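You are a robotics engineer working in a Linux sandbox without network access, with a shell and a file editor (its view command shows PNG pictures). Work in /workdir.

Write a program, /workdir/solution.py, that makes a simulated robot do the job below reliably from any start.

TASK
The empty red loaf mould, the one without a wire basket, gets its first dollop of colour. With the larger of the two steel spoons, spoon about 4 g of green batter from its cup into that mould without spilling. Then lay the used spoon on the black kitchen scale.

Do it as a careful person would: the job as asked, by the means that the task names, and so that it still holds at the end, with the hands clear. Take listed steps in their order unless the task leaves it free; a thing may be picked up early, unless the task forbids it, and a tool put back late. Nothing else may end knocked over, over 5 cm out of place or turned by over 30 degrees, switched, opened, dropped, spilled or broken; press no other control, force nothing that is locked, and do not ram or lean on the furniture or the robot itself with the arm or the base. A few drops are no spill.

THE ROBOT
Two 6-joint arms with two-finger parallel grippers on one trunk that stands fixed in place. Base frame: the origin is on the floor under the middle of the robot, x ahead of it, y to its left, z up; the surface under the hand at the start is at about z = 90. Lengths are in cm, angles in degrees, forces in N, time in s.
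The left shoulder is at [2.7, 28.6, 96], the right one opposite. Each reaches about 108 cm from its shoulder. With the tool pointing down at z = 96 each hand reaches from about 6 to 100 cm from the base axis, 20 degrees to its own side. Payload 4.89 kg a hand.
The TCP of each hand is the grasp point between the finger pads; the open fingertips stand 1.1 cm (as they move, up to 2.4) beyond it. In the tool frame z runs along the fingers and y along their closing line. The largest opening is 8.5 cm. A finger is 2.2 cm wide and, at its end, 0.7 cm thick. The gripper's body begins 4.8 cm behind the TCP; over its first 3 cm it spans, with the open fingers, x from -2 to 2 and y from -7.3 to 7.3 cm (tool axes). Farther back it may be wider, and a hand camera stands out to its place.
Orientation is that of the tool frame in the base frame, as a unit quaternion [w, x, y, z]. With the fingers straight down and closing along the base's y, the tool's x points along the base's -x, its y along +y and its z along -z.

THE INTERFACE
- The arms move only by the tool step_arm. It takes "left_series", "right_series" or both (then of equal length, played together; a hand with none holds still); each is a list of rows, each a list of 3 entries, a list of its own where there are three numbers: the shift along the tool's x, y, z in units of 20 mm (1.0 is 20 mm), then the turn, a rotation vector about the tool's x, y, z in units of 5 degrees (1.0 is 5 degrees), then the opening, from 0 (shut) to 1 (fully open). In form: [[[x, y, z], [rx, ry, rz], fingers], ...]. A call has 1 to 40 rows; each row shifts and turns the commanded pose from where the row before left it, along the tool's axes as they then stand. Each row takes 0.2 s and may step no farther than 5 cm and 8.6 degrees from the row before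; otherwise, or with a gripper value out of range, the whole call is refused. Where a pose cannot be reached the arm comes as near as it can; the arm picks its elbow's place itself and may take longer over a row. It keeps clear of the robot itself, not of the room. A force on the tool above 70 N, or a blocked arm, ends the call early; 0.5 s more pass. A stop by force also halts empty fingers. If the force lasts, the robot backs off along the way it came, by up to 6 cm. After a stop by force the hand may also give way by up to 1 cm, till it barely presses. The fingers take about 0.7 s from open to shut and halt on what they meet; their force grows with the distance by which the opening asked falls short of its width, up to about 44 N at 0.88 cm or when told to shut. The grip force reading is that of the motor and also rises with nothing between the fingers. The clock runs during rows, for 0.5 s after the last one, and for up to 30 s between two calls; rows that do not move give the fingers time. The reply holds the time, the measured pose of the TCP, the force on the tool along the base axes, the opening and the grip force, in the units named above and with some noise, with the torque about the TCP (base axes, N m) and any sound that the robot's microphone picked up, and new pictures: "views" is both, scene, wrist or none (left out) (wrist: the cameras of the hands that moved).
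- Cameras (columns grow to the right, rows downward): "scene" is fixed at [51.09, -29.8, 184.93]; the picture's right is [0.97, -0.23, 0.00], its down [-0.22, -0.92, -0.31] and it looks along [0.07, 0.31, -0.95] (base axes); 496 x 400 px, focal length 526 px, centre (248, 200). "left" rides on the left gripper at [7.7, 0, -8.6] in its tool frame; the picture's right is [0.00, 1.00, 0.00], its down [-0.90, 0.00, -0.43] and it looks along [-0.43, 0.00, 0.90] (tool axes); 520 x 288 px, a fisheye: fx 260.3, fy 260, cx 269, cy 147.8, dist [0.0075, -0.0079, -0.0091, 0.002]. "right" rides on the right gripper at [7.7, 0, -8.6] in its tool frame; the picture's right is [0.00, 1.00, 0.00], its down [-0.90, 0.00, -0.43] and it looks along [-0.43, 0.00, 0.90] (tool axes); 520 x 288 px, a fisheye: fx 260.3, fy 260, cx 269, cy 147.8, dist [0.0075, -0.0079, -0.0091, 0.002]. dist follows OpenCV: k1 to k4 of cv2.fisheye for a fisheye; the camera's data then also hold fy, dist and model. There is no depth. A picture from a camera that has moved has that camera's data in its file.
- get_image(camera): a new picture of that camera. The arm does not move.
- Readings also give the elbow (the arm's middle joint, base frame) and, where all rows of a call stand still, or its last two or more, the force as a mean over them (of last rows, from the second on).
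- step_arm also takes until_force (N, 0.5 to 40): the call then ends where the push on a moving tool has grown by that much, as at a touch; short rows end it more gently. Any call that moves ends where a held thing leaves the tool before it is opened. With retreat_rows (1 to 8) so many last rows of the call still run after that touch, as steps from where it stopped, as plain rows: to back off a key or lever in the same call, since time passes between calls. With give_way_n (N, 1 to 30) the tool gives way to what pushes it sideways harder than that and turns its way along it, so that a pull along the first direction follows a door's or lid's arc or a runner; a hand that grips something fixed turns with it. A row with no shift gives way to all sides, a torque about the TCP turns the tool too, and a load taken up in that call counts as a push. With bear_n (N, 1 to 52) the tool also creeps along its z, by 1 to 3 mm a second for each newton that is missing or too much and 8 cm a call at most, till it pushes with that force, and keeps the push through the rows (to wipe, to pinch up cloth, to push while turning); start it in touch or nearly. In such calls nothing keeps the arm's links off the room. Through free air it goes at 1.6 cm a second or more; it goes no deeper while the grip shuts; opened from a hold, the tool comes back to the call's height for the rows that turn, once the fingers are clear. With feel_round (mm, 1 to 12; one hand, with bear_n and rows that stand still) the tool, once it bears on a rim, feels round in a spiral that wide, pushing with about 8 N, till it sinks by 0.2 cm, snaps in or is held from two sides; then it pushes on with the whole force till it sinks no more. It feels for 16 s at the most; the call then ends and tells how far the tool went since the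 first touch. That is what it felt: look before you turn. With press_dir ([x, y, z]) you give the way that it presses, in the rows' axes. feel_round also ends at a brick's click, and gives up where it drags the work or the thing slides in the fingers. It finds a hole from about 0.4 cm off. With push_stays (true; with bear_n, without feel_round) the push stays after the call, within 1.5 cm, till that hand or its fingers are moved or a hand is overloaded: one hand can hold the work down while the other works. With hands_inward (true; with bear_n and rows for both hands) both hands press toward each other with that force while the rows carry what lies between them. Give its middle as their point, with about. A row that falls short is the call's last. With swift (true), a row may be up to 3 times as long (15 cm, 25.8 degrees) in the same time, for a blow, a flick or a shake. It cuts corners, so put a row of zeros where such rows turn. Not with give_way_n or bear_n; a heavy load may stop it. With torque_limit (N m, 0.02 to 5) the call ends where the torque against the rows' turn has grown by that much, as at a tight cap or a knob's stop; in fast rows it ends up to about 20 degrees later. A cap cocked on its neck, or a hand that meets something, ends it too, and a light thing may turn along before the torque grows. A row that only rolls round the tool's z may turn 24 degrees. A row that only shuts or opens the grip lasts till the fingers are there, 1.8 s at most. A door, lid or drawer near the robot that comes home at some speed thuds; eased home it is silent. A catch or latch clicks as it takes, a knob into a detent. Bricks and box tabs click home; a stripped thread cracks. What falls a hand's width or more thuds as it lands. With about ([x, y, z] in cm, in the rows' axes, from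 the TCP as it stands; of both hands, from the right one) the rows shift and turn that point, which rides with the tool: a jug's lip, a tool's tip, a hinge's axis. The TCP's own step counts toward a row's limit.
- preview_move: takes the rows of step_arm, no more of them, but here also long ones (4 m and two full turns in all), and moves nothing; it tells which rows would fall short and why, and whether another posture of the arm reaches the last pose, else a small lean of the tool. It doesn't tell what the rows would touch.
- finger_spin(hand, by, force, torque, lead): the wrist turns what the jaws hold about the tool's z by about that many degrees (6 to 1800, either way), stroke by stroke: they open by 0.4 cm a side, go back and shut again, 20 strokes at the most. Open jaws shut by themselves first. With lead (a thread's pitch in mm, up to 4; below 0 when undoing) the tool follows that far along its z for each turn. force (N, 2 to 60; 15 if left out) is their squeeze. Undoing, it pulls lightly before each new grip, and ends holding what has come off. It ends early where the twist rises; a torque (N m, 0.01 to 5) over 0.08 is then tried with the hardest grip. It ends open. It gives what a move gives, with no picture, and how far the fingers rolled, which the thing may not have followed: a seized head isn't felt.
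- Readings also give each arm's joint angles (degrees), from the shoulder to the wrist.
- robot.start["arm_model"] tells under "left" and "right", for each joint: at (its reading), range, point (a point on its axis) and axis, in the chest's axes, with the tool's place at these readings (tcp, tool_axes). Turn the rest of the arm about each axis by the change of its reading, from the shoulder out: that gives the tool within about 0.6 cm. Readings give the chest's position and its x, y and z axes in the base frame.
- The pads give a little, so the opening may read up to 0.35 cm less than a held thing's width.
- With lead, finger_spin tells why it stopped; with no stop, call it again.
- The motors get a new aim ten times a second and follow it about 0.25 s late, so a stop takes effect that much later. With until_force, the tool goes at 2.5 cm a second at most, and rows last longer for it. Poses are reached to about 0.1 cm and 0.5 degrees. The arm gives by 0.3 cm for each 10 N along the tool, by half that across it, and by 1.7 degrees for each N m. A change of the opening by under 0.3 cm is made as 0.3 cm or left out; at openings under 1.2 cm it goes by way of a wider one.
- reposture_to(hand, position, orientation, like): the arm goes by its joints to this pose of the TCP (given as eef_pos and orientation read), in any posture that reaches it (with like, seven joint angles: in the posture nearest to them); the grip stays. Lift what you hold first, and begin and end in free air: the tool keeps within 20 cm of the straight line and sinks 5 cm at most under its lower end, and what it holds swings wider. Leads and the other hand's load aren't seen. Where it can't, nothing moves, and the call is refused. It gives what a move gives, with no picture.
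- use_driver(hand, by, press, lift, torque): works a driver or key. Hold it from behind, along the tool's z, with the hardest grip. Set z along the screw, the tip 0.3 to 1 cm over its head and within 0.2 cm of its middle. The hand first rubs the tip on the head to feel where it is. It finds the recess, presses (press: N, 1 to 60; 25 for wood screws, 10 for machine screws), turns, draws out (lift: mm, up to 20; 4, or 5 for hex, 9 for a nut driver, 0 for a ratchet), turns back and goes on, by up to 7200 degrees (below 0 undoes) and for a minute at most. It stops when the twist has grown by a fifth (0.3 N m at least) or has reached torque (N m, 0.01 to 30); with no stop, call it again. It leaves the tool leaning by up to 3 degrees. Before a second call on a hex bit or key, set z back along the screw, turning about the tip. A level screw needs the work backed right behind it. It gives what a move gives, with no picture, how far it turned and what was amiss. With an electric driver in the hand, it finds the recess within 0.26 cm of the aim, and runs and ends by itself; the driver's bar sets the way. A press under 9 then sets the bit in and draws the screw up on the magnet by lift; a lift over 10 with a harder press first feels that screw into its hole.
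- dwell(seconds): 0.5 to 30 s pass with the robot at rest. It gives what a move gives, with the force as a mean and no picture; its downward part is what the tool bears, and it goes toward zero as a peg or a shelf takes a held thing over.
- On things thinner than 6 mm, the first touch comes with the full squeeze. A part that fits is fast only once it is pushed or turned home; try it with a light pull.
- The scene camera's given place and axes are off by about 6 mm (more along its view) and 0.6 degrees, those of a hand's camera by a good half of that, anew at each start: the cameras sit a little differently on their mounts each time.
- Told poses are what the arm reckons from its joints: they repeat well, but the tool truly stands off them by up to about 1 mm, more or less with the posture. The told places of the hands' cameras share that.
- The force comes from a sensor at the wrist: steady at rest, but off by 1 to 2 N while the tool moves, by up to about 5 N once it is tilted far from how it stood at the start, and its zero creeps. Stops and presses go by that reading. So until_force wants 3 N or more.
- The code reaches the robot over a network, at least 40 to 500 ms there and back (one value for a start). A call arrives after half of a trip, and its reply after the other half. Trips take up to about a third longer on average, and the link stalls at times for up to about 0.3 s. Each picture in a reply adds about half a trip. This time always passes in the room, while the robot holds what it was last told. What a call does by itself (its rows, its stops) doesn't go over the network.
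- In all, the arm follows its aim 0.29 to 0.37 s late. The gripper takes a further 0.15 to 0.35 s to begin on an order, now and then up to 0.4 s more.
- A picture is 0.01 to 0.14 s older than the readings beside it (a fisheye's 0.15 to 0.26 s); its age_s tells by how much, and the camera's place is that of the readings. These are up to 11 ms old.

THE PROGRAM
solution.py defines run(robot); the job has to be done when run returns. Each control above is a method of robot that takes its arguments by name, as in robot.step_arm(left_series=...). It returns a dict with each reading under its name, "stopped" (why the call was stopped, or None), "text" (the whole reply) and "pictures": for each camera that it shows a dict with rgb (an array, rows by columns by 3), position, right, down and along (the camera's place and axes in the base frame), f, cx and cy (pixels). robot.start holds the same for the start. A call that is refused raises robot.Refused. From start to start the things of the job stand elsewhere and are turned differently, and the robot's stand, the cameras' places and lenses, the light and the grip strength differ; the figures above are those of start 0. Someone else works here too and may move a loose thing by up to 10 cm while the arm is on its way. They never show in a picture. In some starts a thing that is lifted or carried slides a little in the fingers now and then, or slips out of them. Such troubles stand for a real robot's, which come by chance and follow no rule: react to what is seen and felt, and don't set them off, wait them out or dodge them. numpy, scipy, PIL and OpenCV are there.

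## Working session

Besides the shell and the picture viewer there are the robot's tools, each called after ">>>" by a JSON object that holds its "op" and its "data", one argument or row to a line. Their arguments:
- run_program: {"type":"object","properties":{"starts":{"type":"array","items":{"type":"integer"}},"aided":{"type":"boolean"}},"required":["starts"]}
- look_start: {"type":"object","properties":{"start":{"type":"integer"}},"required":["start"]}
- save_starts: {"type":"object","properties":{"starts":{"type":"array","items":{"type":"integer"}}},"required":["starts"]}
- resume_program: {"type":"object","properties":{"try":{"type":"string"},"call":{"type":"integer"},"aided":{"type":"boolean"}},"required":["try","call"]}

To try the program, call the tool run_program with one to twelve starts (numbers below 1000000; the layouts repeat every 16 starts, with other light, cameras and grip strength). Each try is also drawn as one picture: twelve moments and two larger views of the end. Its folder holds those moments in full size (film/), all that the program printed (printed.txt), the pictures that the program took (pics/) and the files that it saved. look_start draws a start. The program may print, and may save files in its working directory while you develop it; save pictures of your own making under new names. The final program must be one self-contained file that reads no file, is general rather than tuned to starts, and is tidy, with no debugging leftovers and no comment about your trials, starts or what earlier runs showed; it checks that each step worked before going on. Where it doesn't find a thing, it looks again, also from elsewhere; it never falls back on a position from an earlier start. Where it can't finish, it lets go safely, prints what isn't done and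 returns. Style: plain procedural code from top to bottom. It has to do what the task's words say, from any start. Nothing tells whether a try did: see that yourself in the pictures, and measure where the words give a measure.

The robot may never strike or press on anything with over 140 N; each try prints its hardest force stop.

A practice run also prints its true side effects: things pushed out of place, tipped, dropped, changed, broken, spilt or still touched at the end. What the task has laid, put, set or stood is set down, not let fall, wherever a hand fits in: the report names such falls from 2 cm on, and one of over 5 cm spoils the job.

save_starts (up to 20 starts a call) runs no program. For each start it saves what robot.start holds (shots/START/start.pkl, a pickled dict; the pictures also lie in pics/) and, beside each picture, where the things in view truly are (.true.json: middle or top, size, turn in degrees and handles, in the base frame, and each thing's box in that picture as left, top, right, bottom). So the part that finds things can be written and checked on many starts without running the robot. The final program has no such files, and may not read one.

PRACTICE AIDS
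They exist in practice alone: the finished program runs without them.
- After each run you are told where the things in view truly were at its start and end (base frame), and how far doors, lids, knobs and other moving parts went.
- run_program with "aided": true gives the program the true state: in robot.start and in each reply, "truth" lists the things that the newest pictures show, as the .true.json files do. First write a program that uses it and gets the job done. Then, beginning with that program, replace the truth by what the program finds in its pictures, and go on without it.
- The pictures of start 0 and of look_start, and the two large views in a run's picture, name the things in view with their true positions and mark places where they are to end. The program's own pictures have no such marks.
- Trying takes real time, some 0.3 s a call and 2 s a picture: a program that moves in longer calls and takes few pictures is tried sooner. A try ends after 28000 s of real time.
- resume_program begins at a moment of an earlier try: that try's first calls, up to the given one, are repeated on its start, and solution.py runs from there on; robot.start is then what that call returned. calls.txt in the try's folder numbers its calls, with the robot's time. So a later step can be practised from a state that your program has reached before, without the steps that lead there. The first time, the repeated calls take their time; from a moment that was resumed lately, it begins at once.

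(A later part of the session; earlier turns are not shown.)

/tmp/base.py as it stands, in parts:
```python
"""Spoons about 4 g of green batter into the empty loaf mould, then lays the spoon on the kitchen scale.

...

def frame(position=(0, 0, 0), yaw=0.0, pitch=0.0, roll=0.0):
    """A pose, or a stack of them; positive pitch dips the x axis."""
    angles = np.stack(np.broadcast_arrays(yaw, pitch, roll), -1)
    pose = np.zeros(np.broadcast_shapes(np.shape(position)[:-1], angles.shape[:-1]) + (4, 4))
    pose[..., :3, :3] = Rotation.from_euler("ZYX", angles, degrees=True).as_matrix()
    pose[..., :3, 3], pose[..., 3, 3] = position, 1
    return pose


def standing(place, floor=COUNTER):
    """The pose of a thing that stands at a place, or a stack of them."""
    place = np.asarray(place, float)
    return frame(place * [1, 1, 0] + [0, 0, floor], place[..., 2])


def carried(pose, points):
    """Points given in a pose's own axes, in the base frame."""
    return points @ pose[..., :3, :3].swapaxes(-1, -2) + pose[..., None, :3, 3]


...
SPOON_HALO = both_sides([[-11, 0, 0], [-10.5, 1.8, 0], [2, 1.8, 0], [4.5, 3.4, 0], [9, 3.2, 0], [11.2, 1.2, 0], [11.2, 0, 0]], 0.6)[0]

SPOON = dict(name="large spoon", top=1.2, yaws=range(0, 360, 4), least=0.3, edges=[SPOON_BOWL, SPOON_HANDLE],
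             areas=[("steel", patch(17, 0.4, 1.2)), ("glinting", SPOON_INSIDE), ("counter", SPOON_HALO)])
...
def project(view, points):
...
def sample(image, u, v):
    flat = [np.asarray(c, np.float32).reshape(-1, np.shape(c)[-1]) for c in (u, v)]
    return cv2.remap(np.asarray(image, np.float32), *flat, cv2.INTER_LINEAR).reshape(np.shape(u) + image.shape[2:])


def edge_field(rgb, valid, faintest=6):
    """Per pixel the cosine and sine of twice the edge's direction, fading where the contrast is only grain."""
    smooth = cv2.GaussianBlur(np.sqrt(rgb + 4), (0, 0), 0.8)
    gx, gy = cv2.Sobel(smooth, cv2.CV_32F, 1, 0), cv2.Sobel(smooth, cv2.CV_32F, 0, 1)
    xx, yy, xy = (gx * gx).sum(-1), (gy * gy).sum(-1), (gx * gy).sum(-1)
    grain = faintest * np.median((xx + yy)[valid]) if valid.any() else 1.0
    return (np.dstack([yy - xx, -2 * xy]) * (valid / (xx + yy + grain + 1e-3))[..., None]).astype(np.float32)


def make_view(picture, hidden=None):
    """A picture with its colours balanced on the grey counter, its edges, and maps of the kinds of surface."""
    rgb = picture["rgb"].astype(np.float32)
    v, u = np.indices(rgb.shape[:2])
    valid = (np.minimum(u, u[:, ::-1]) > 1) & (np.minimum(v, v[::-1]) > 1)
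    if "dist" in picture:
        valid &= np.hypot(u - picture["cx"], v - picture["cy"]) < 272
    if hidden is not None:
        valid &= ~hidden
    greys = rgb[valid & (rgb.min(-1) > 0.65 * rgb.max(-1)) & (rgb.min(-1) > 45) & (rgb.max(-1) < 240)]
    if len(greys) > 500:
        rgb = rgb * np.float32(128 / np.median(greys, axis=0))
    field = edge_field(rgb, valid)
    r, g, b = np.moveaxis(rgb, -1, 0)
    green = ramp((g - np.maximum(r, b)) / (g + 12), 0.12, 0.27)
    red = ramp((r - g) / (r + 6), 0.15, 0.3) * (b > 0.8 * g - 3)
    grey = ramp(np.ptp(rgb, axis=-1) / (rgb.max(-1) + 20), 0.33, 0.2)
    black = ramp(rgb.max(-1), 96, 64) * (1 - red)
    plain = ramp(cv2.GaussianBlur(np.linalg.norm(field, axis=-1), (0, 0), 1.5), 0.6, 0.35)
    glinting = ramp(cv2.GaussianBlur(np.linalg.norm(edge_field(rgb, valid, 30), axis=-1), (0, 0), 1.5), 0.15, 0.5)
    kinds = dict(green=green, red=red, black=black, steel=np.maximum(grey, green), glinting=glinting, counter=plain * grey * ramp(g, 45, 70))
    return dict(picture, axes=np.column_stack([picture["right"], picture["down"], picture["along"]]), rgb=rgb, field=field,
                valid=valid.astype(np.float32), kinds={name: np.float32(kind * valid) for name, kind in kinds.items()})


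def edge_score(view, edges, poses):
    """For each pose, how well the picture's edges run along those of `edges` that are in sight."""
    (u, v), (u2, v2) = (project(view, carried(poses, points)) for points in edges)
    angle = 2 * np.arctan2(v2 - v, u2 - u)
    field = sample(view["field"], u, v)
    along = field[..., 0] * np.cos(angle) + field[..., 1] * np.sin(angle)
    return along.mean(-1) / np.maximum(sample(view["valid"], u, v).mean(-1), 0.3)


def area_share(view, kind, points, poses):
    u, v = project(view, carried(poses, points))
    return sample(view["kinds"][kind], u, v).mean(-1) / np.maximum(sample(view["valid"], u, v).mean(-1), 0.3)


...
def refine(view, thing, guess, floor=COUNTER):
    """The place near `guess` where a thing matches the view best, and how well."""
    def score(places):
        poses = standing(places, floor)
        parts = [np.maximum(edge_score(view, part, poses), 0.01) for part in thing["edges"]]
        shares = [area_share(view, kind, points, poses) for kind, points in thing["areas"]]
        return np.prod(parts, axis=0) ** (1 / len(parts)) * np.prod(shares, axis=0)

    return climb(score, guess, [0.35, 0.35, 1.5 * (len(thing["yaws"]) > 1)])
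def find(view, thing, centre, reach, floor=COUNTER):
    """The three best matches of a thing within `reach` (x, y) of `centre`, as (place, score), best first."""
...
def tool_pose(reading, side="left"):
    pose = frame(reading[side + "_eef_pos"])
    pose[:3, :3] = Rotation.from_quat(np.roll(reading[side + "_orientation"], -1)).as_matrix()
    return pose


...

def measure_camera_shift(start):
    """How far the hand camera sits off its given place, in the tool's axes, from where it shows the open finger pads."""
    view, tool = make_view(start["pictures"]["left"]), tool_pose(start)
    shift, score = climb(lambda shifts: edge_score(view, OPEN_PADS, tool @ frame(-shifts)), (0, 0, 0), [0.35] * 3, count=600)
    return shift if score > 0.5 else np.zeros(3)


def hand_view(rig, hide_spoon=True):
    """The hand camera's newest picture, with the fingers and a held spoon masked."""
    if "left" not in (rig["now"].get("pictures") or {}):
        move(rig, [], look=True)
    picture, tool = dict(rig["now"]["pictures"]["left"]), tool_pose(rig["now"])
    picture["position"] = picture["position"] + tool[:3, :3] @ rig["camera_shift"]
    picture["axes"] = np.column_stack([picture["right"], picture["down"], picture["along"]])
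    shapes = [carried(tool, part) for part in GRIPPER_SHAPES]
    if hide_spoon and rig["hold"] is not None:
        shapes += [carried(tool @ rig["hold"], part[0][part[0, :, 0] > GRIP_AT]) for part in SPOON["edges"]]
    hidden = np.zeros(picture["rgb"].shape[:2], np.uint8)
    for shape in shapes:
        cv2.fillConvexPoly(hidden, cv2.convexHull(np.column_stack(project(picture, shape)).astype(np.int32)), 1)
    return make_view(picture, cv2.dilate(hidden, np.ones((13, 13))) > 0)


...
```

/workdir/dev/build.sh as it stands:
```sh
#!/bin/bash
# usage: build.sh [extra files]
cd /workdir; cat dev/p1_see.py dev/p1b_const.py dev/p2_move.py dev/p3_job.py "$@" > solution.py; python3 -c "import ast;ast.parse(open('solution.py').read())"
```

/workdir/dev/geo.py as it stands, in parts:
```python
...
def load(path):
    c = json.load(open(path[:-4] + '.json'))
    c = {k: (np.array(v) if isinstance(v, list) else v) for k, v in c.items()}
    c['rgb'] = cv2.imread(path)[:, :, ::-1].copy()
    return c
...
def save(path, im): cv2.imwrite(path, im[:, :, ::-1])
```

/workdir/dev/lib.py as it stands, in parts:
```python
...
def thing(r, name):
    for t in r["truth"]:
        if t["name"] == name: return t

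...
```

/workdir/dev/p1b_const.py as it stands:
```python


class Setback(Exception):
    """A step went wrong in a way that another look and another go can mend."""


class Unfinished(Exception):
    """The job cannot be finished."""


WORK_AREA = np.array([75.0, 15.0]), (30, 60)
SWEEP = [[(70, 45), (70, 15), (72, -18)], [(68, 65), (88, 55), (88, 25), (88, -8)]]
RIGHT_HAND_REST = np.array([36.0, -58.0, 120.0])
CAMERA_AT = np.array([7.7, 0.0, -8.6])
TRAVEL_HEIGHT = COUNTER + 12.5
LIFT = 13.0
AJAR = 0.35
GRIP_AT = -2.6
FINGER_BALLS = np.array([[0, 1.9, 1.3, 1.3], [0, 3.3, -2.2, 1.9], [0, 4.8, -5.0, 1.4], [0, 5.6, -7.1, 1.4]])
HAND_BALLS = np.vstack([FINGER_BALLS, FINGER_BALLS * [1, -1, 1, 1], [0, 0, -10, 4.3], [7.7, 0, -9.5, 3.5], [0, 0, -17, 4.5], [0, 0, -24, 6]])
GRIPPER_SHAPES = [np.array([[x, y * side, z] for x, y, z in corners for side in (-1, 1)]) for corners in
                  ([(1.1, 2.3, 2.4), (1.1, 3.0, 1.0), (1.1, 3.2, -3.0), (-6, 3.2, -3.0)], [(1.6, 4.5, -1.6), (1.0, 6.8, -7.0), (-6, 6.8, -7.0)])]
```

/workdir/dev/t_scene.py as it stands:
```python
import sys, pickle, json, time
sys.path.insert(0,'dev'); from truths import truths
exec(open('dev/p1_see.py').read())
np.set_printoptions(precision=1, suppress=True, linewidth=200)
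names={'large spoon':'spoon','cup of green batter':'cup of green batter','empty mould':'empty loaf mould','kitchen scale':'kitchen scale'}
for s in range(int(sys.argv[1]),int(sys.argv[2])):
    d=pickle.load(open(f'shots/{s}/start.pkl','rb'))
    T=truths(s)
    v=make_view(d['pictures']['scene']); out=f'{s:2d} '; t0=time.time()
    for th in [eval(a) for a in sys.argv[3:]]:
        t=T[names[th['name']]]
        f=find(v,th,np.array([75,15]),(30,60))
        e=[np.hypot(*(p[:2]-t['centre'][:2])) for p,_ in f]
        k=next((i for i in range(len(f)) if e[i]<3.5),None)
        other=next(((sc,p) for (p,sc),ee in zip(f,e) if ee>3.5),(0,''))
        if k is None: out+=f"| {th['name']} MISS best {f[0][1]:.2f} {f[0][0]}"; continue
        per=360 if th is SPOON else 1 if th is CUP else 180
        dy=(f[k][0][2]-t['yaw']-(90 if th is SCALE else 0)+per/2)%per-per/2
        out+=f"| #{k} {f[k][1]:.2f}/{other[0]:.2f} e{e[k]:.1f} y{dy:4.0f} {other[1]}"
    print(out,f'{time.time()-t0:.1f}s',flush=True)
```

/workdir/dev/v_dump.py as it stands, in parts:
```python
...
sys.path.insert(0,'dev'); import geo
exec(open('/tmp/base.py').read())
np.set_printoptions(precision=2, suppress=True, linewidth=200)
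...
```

View /workdir/v/a.png

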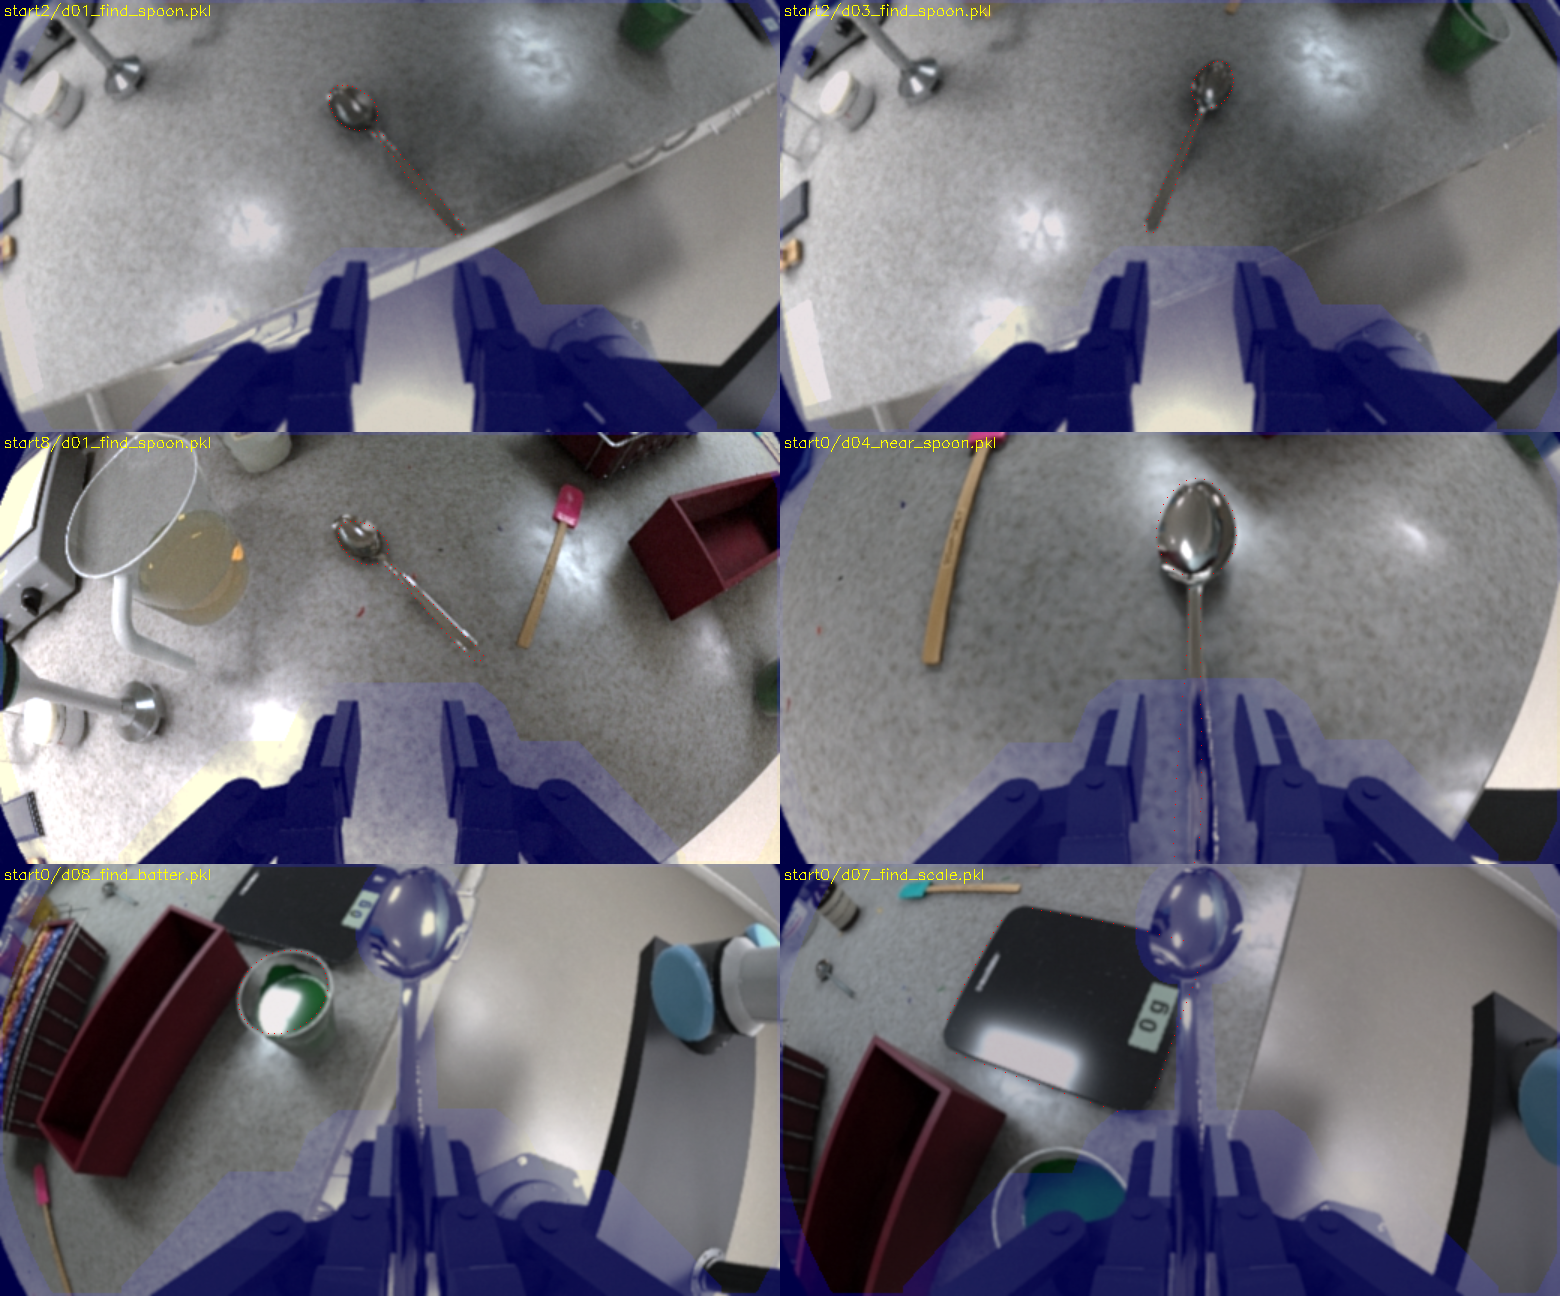

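```bash
cd /workdir; cat > dev/t_tmpl.py <<'E'
import sys, pickle, glob
sys.path.insert(0,'dev'); import geo
exec(open('/tmp/base.py').read())
np.set_printoptions(precision=2, suppress=True, linewidth=200)
D=[];out=[]
for f in sorted(glob.glob('runs/011*/d*near_spoon.pkl')):
    rig=pickle.load(open(f,'rb')); t=next(t for t in rig['now']['truth'] if t['name']=='spoon')
    if t['tilt']>4 or np.hypot(*(rig['places']['large spoon'][:2]-t['centre'][:2]))>2: continue
    pic=dict(rig['now']['pictures']['left']); tool=tool_pose(rig['now']); pic['position']=pic['position']+tool[:3,:3]@rig['camera_shift']
    v=make_view(pic)
    xs,ys=np.meshgrid(np.arange(-10.5,10.5,0.03),np.arange(2.7,-2.7,-0.03))
    zs=np.interp(xs,[-9.4,-7.5,-5,-3,0,2,3.5,9.4],[0.3,0.2,0.4,0.75,1.35,1.7,1.6,1.6])
    S=standing([*t['centre'][:2],t['yaw']])
    P=carried(S,np.dstack([xs,ys,zs]).reshape(-1,3)).reshape(*xs.shape,3)
    im=np.clip(sample(v['rgb'],*project(v,P))*1.3,0,255).astype(np.uint8)
    for e in SPOON['edges']:
        for x,y,z in e[0]: cv2.circle(im,(int((x+10.5)/.03),int((2.7-y)/.03)),1,(255,0,0),-1)
    cv2.putText(im,f[9:],(3,15),0,.5,(255,255,0)); out.append(im)
out=out[:len(out)//2*2]
geo.save('v/a.png',np.vstack([np.hstack(out[i:i+2]) for i in range(0,len(out),2)]))
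E
python3 dev/t_tmpl.py
```

```text
(no output)
```

View /workdir/v/a.png

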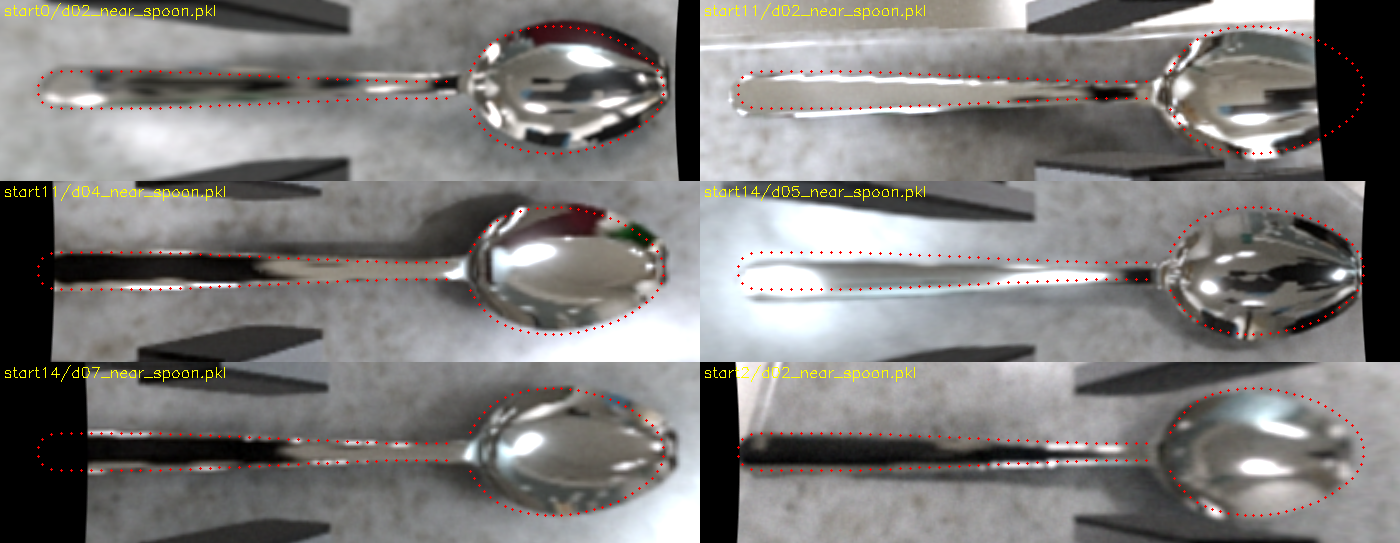

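```bash
cd /workdir; cat > dev/t_tune.py <<'E'
import sys, pickle, glob
src=open('/tmp/base.py').read()
exec(src)
np.set_printoptions(precision=2, suppress=True, linewidth=200)
import os
if not os.path.exists('/tmp/cands.pkl'):
    C=[]
    for f in sorted(glob.glob('runs/011*/d*find_spoon.pkl')):
        rig=pickle.load(open(f,'rb')); t=next(t for t in rig['now']['truth'] if t['name']=='spoon')
        v=hand_view(rig); pos=np.hypot(*(rig['spot'][:2]-t['centre'][:2]))<8
        c=[(p,False) for p,s in find(v,SPOON,rig['spot'],(16,16)) if np.hypot(*(p[:2]-t['centre'][:2]))>5 and s>0.1]
        if pos: c.append((np.array([*t['centre'][:2],t['yaw']]),True))
        C.append((f,c))
    pickle.dump(C,open('/tmp/cands.pkl','wb'))
C=pickle.load(open('/tmp/cands.pkl','rb'))
def test(name,reps):
    s=src
    for a,b in reps:
        assert a in s,a; s=s.replace(a,b)
    g={}; exec(s,g); T=[];F=[]
    for f,c in C:
        if not c: continue
        rig=pickle.load(open(f,'rb')); v=g['hand_view'](rig)
        for p,pos in c:
            q,sc=g['refine'](v,g['SPOON'],p)
            onscale=np.hypot(*(p[:2]-rig['places']['kitchen scale'][:2]))<16
            (T if pos else F).append(sc if pos else (sc,onscale))
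    T=np.sort(T); F=np.array(F)
    print(name,'true',T[:4],np.median(T).round(2),'false',np.sort(F[:,0])[::-1][:3],'offscale',np.sort(F[F[:,1]==0,0])[::-1][:4],flush=True)
B='(0, 0), 0.8)'
test('base',[])
test('blur1.2',[(B,'(0, 0), 1.2)')])
test('faint3',[('faintest=6','faintest=3')])
test('glint',[('0.15, 0.5)','0.08, 0.3)')])
test('glint+faint3',[('0.15, 0.5)','0.08, 0.3)'),('faintest=6','faintest=3'),('0.6, 0.35)','0.7, 0.45)')])
test('glint+blur',[('0.15, 0.5)','0.08, 0.3)'),(B,'(0, 0), 1.1)')])
E
OMP_NUM_THREADS=1 python3 dev/t_tune.py
```

```text
base true [0.2  0.21 0.23 0.23] 0.36 false [0.23 0.22 0.22] offscale [0.22 0.21 0.21 0.19]
blur1.2 true [0.19 0.19 0.21 0.21] 0.34 false [0.27 0.25 0.23] offscale [0.22 0.22 0.22 0.22]
faint3 true [0.2  0.21 0.21 0.21] 0.31 false [0.22 0.21 0.21] offscale [0.19 0.19 0.19 0.18]
glint true [0.28 0.31 0.31 0.35] 0.39 false [0.28 0.27 0.27] offscale [0.28 0.27 0.27 0.24]
glint+faint3 true [0.32 0.33 0.36 0.38] 0.43 false [0.29 0.29 0.28] offscale [0.29 0.29 0.28 0.27]
glint+blur true [0.27 0.29 0.32 0.33] 0.39 false [0.28 0.28 0.28] offscale [0.28 0.28 0.27 0.26]
```

```bash
cd /workdir; cat > dev/v_false.py <<'E'
import sys, pickle, glob
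sys.path.insert(0,'dev'); import geo
src=open('/tmp/base.py').read()
for a,b in [('0.15, 0.5)','0.08, 0.3)'),('faintest=6','faintest=3'),('0.6, 0.35)','0.7, 0.45)')]: src=src.replace(a,b)
exec(src)
C=pickle.load(open('/tmp/cands.pkl','rb')); L=[]
for f,c in C:
    if not c: continue
    rig=pickle.load(open(f,'rb')); v=hand_view(rig)
    for p,pos in c:
        q,sc=refine(v,SPOON,p); P=standing(q)[None]
        xs,ys=np.meshgrid(np.arange(-13,13,0.07),np.arange(5,-5,-0.07))
        im=np.clip(sample(v['rgb'],*project(v,carried(P[0],np.dstack([xs,ys,0*xs+1.2]).reshape(-1,3)).reshape(*xs.shape,3))),0,255).astype(np.uint8)
        cv2.putText(im,'%.2f: '%sc+' '.join('%.2f'%x for x in [edge_score(v,e,P)[0] for e in SPOON['edges']]+[area_share(v,k,p,P)[0] for k,p in SPOON['areas']]),(3,15),0,.5,(255,255,0))
        L.append((pos,sc,im))
out=[l[2] for l in sorted([l for l in L if not l[0]],key=lambda l:-l[1])[:16]]+[l[2] for l in sorted([l for l in L if l[0]],key=lambda l:l[1])[:8]]
geo.save('v/a.png',np.vstack([np.hstack(out[i:i+4]) for i in range(0,len(out),4)]))
E
OMP_NUM_THREADS=1 python3 dev/v_false.py
```

```text
(no output)
```

View /workdir/v/a.png

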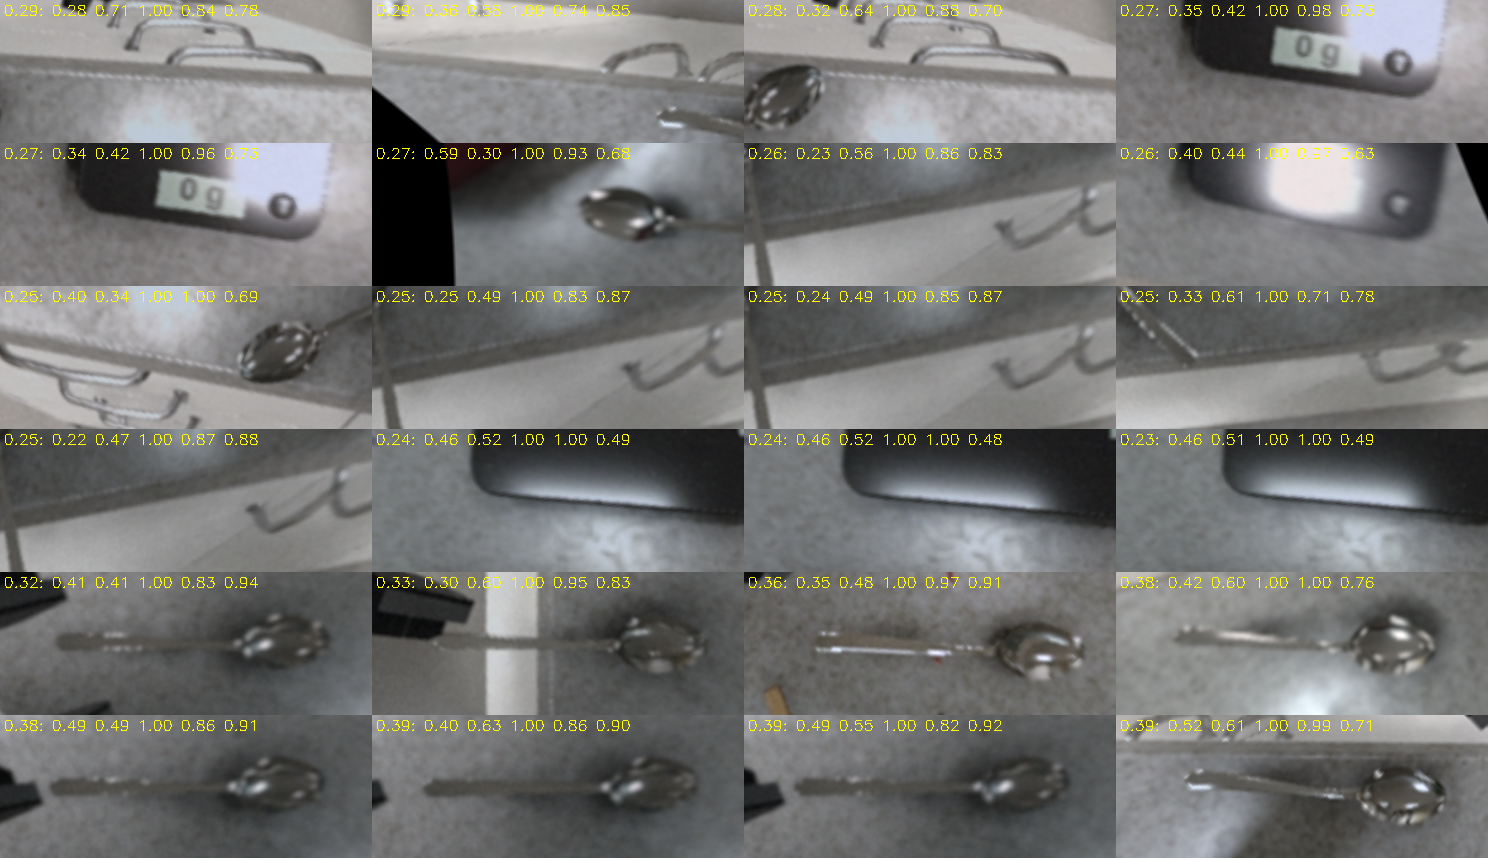

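```bash
cd /workdir; python3 - <<'E'
s=open('dev/p1_see.py').read()
for a,b in [('0.15, 0.5)','0.08, 0.3)'),('faintest=6','faintest=3'),('0.6, 0.35)','0.7, 0.45)')]: s=s.replace(a,b)
a=s.index('def edge_score');b=s.index('def area_share')
s=s[:a]+'''def edge_match(view, edges, poses):
    """For each pose and each point of `edges`, how well the picture has an edge along it, and whether it is in sight."""
    (u, v), (u2, v2) = (project(view, carried(poses, points)) for points in edges)
    angle = 2 * np.arctan2(v2 - v, u2 - u)
    field = sample(view["field"], u, v)
    return field[..., 0] * np.cos(angle) + field[..., 1] * np.sin(angle), sample(view["valid"], u, v)


def edge_score(view, edges, poses):
    """The mean match of the edges in sight."""
    match, seen = edge_match(view, edges, poses)
    return match.mean(-1) / np.maximum(seen.mean(-1), 0.3)


def outline_score(view, parts, poses):
    """High only where every quarter of every part matches; what is out of sight counts as middling."""
    quarters = []
    for part in parts:
        match, seen = edge_match(view, part, poses)
        quarters += [piece.mean(-1) for piece in np.array_split(match + 0.3 * (1 - seen), 4, axis=-1)]
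    return np.exp(np.log(np.maximum(quarters, 0.04)).mean(0))


'''+s[b:]
s=s.replace('''        parts = [np.maximum(edge_score(view, part, poses), 0.01) for part in thing["edges"]]
        shares = [area_share(view, kind, points, poses) for kind, points in thing["areas"]]
        return np.prod(parts, axis=0) ** (1 / len(parts)) * np.prod(shares, axis=0)
''','''        shares = [area_share(view, kind, points, poses) for kind, points in thing["areas"]]
        return outline_score(view, thing["edges"], poses) * np.prod(shares, axis=0)
''')
open('dev/p1_see.py','w').write(s)
s=open('dev/t_tune.py').read()
s=s[:s.index("B='(0")]+'''
test('base',[])
test('floor.01',[('quarters, 0.04','quarters, 0.01')])
test('blur1',[('(0, 0), 0.8)','(0, 0), 1.0)')])
test('blur.6',[('(0, 0), 0.8)','(0, 0), 0.6)')])
test('faint2',[('faintest=3','faintest=2'),('0.7, 0.45)','0.8, 0.55)')])
test('ends',[('("counter", SPOON_HALO)]','("counter", SPOON_HALO), ("counter", SPOON_HALO[np.abs(SPOON_HALO[:,0])>9.5])]')])
'''
open('dev/t_tune.py','w').write(s)
E
dev/build.sh; cp solution.py /tmp/base.py; export OMP_NUM_THREADS=1 OPENBLAS_NUM_THREADS=1; python3 dev/t_tune.py > /tmp/c.txt & python3 dev/t_scene.py 0 56 SPOON > /tmp/a.txt; wait; cat /tmp/c.txt; awk '{print $1,$3,$4}' /tmp/a.txt | paste - - - - - - -
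```

```text
base true [0.29 0.3  0.35 0.36] 0.39 false [0.24 0.22 0.22] offscale [0.24 0.22 0.22 0.22]
floor.01 true [0.29 0.3  0.35 0.36] 0.39 false [0.25 0.24 0.22] offscale [0.25 0.24 0.22 0.21]
blur1 true [0.27 0.29 0.33 0.34] 0.39 false [0.27 0.23 0.23] offscale [0.27 0.23 0.22 0.21]
blur.6 true [0.29 0.3  0.32 0.37] 0.41 false [0.23 0.22 0.21] offscale [0.23 0.22 0.21 0.2 ]
faint2 true [0.32 0.33 0.38 0.39] 0.42 false [0.27 0.27 0.24] offscale [0.27 0.27 0.24 0.24]
ends true [0.27 0.28 0.3  0.3 ] 0.36 false [0.2  0.19 0.19] offscale [0.2  0.18 0.16 0.15]
0 #0 0.52/0.26	1 #0 0.54/0.34	2 #0 0.44/0.37	3 #0 0.62/0.22	4 #0 0.76/0.23	5 #0 0.36/0.30	6 #0 0.49/0.25
7 #0 0.66/0.23	8 #1 0.33/0.41	9 #0 0.44/0.39	10 #0 0.46/0.41	11 #0 0.38/0.28	12 #0 0.37/0.34	13 #0 0.46/0.36
14 #0 0.59/0.33	15 #1 0.26/0.26	16 #0 0.55/0.32	17 #0 0.46/0.25	18 #1 0.36/0.40	19 #0 0.50/0.36	20 #0 0.64/0.27
21 #0 0.38/0.22	22 #0 0.53/0.39	23 #1 0.38/0.41	24 #0 0.44/0.37	25 #0 0.38/0.24	26 #0 0.53/0.23	27 #0 0.44/0.36
28 #0 0.35/0.22	29 #0 0.33/0.28	30 #0 0.67/0.40	31 #0 0.33/0.22	32 #0 0.47/0.35	33 #0 0.50/0.26	34 #1 0.38/0.40
35 #0 0.59/0.30	36 #0 0.54/0.38	37 #0 0.32/0.26	38 #0 0.53/0.25	39 #0 0.40/0.33	40 #0 0.55/0.39	41 #0 0.56/0.43
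42 #0 0.46/0.40	43 #0 0.30/0.30	44 #1 0.29/0.37	45 #1 0.28/0.36	46 #0 0.57/0.28	47 #0 0.45/0.30	48 #1 0.34/0.34
49 #0 0.56/0.39	50 #2 0.24/0.31	51 #0 0.50/0.29	52 #0 0.58/0.43	53 #0 0.33/0.23	54 #0 0.45/0.23	55 #0 0.33/0.25
```

```bash
cd /workdir; cat dev/crop.py | head -20; ls runs/006_start25/pics runs/007_start25/pics | grep png | tr '\n' ' '; python3 dev/crop.py v/a.png 6 2.8 215 0 305 100 runs/008_start25/pics/0{25,27,29,31,35,38,39,43,44,46,47,49}_left.png runs/007_start25/pics/*_left.png
```

```text
import sys
from PIL import Image, ImageDraw
# usage: crop.py out cols scale x0 y0 x1 y1 files...
out, cols, sc = sys.argv[1], int(sys.argv[2]), float(sys.argv[3])
box = tuple(map(int, sys.argv[4:8])); fs = sys.argv[8:]
w, h = int((box[2]-box[0])*sc), int((box[3]-box[1])*sc)
W = Image.new('RGB', (w * cols, h * ((len(fs) + cols - 1) // cols)))
for k, f in enumerate(fs):
    i = Image.open(f).convert('RGB').crop(box).resize((w, h), Image.BICUBIC).point(lambda v: 255*(v/255)**0.75)
    ImageDraw.Draw(i).text((5, 5), '/'.join(f.split('/')[-3::2]), fill=(255, 255, 0))
    W.paste(i, ((k % cols) * w, (k // cols) * h))
W.save(out)
029_left.png 035_left.png 036_left.png 038_right.png 045_left.png 052_left.png 053_left.png 054_right.png 061_left.png 066_left.png 067_left.png 069_right.png 076_left.png 081_left.png 082_left.png 084_right.png 027_left.png 029_left.png 033_left.png 036_left.png 038_left.png 042_left.png 045_left.png 047_left.png 051_left.png 054_left.png 056_left.png 060_left.png 065_left.png 066_left.png 070_left.png 
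```

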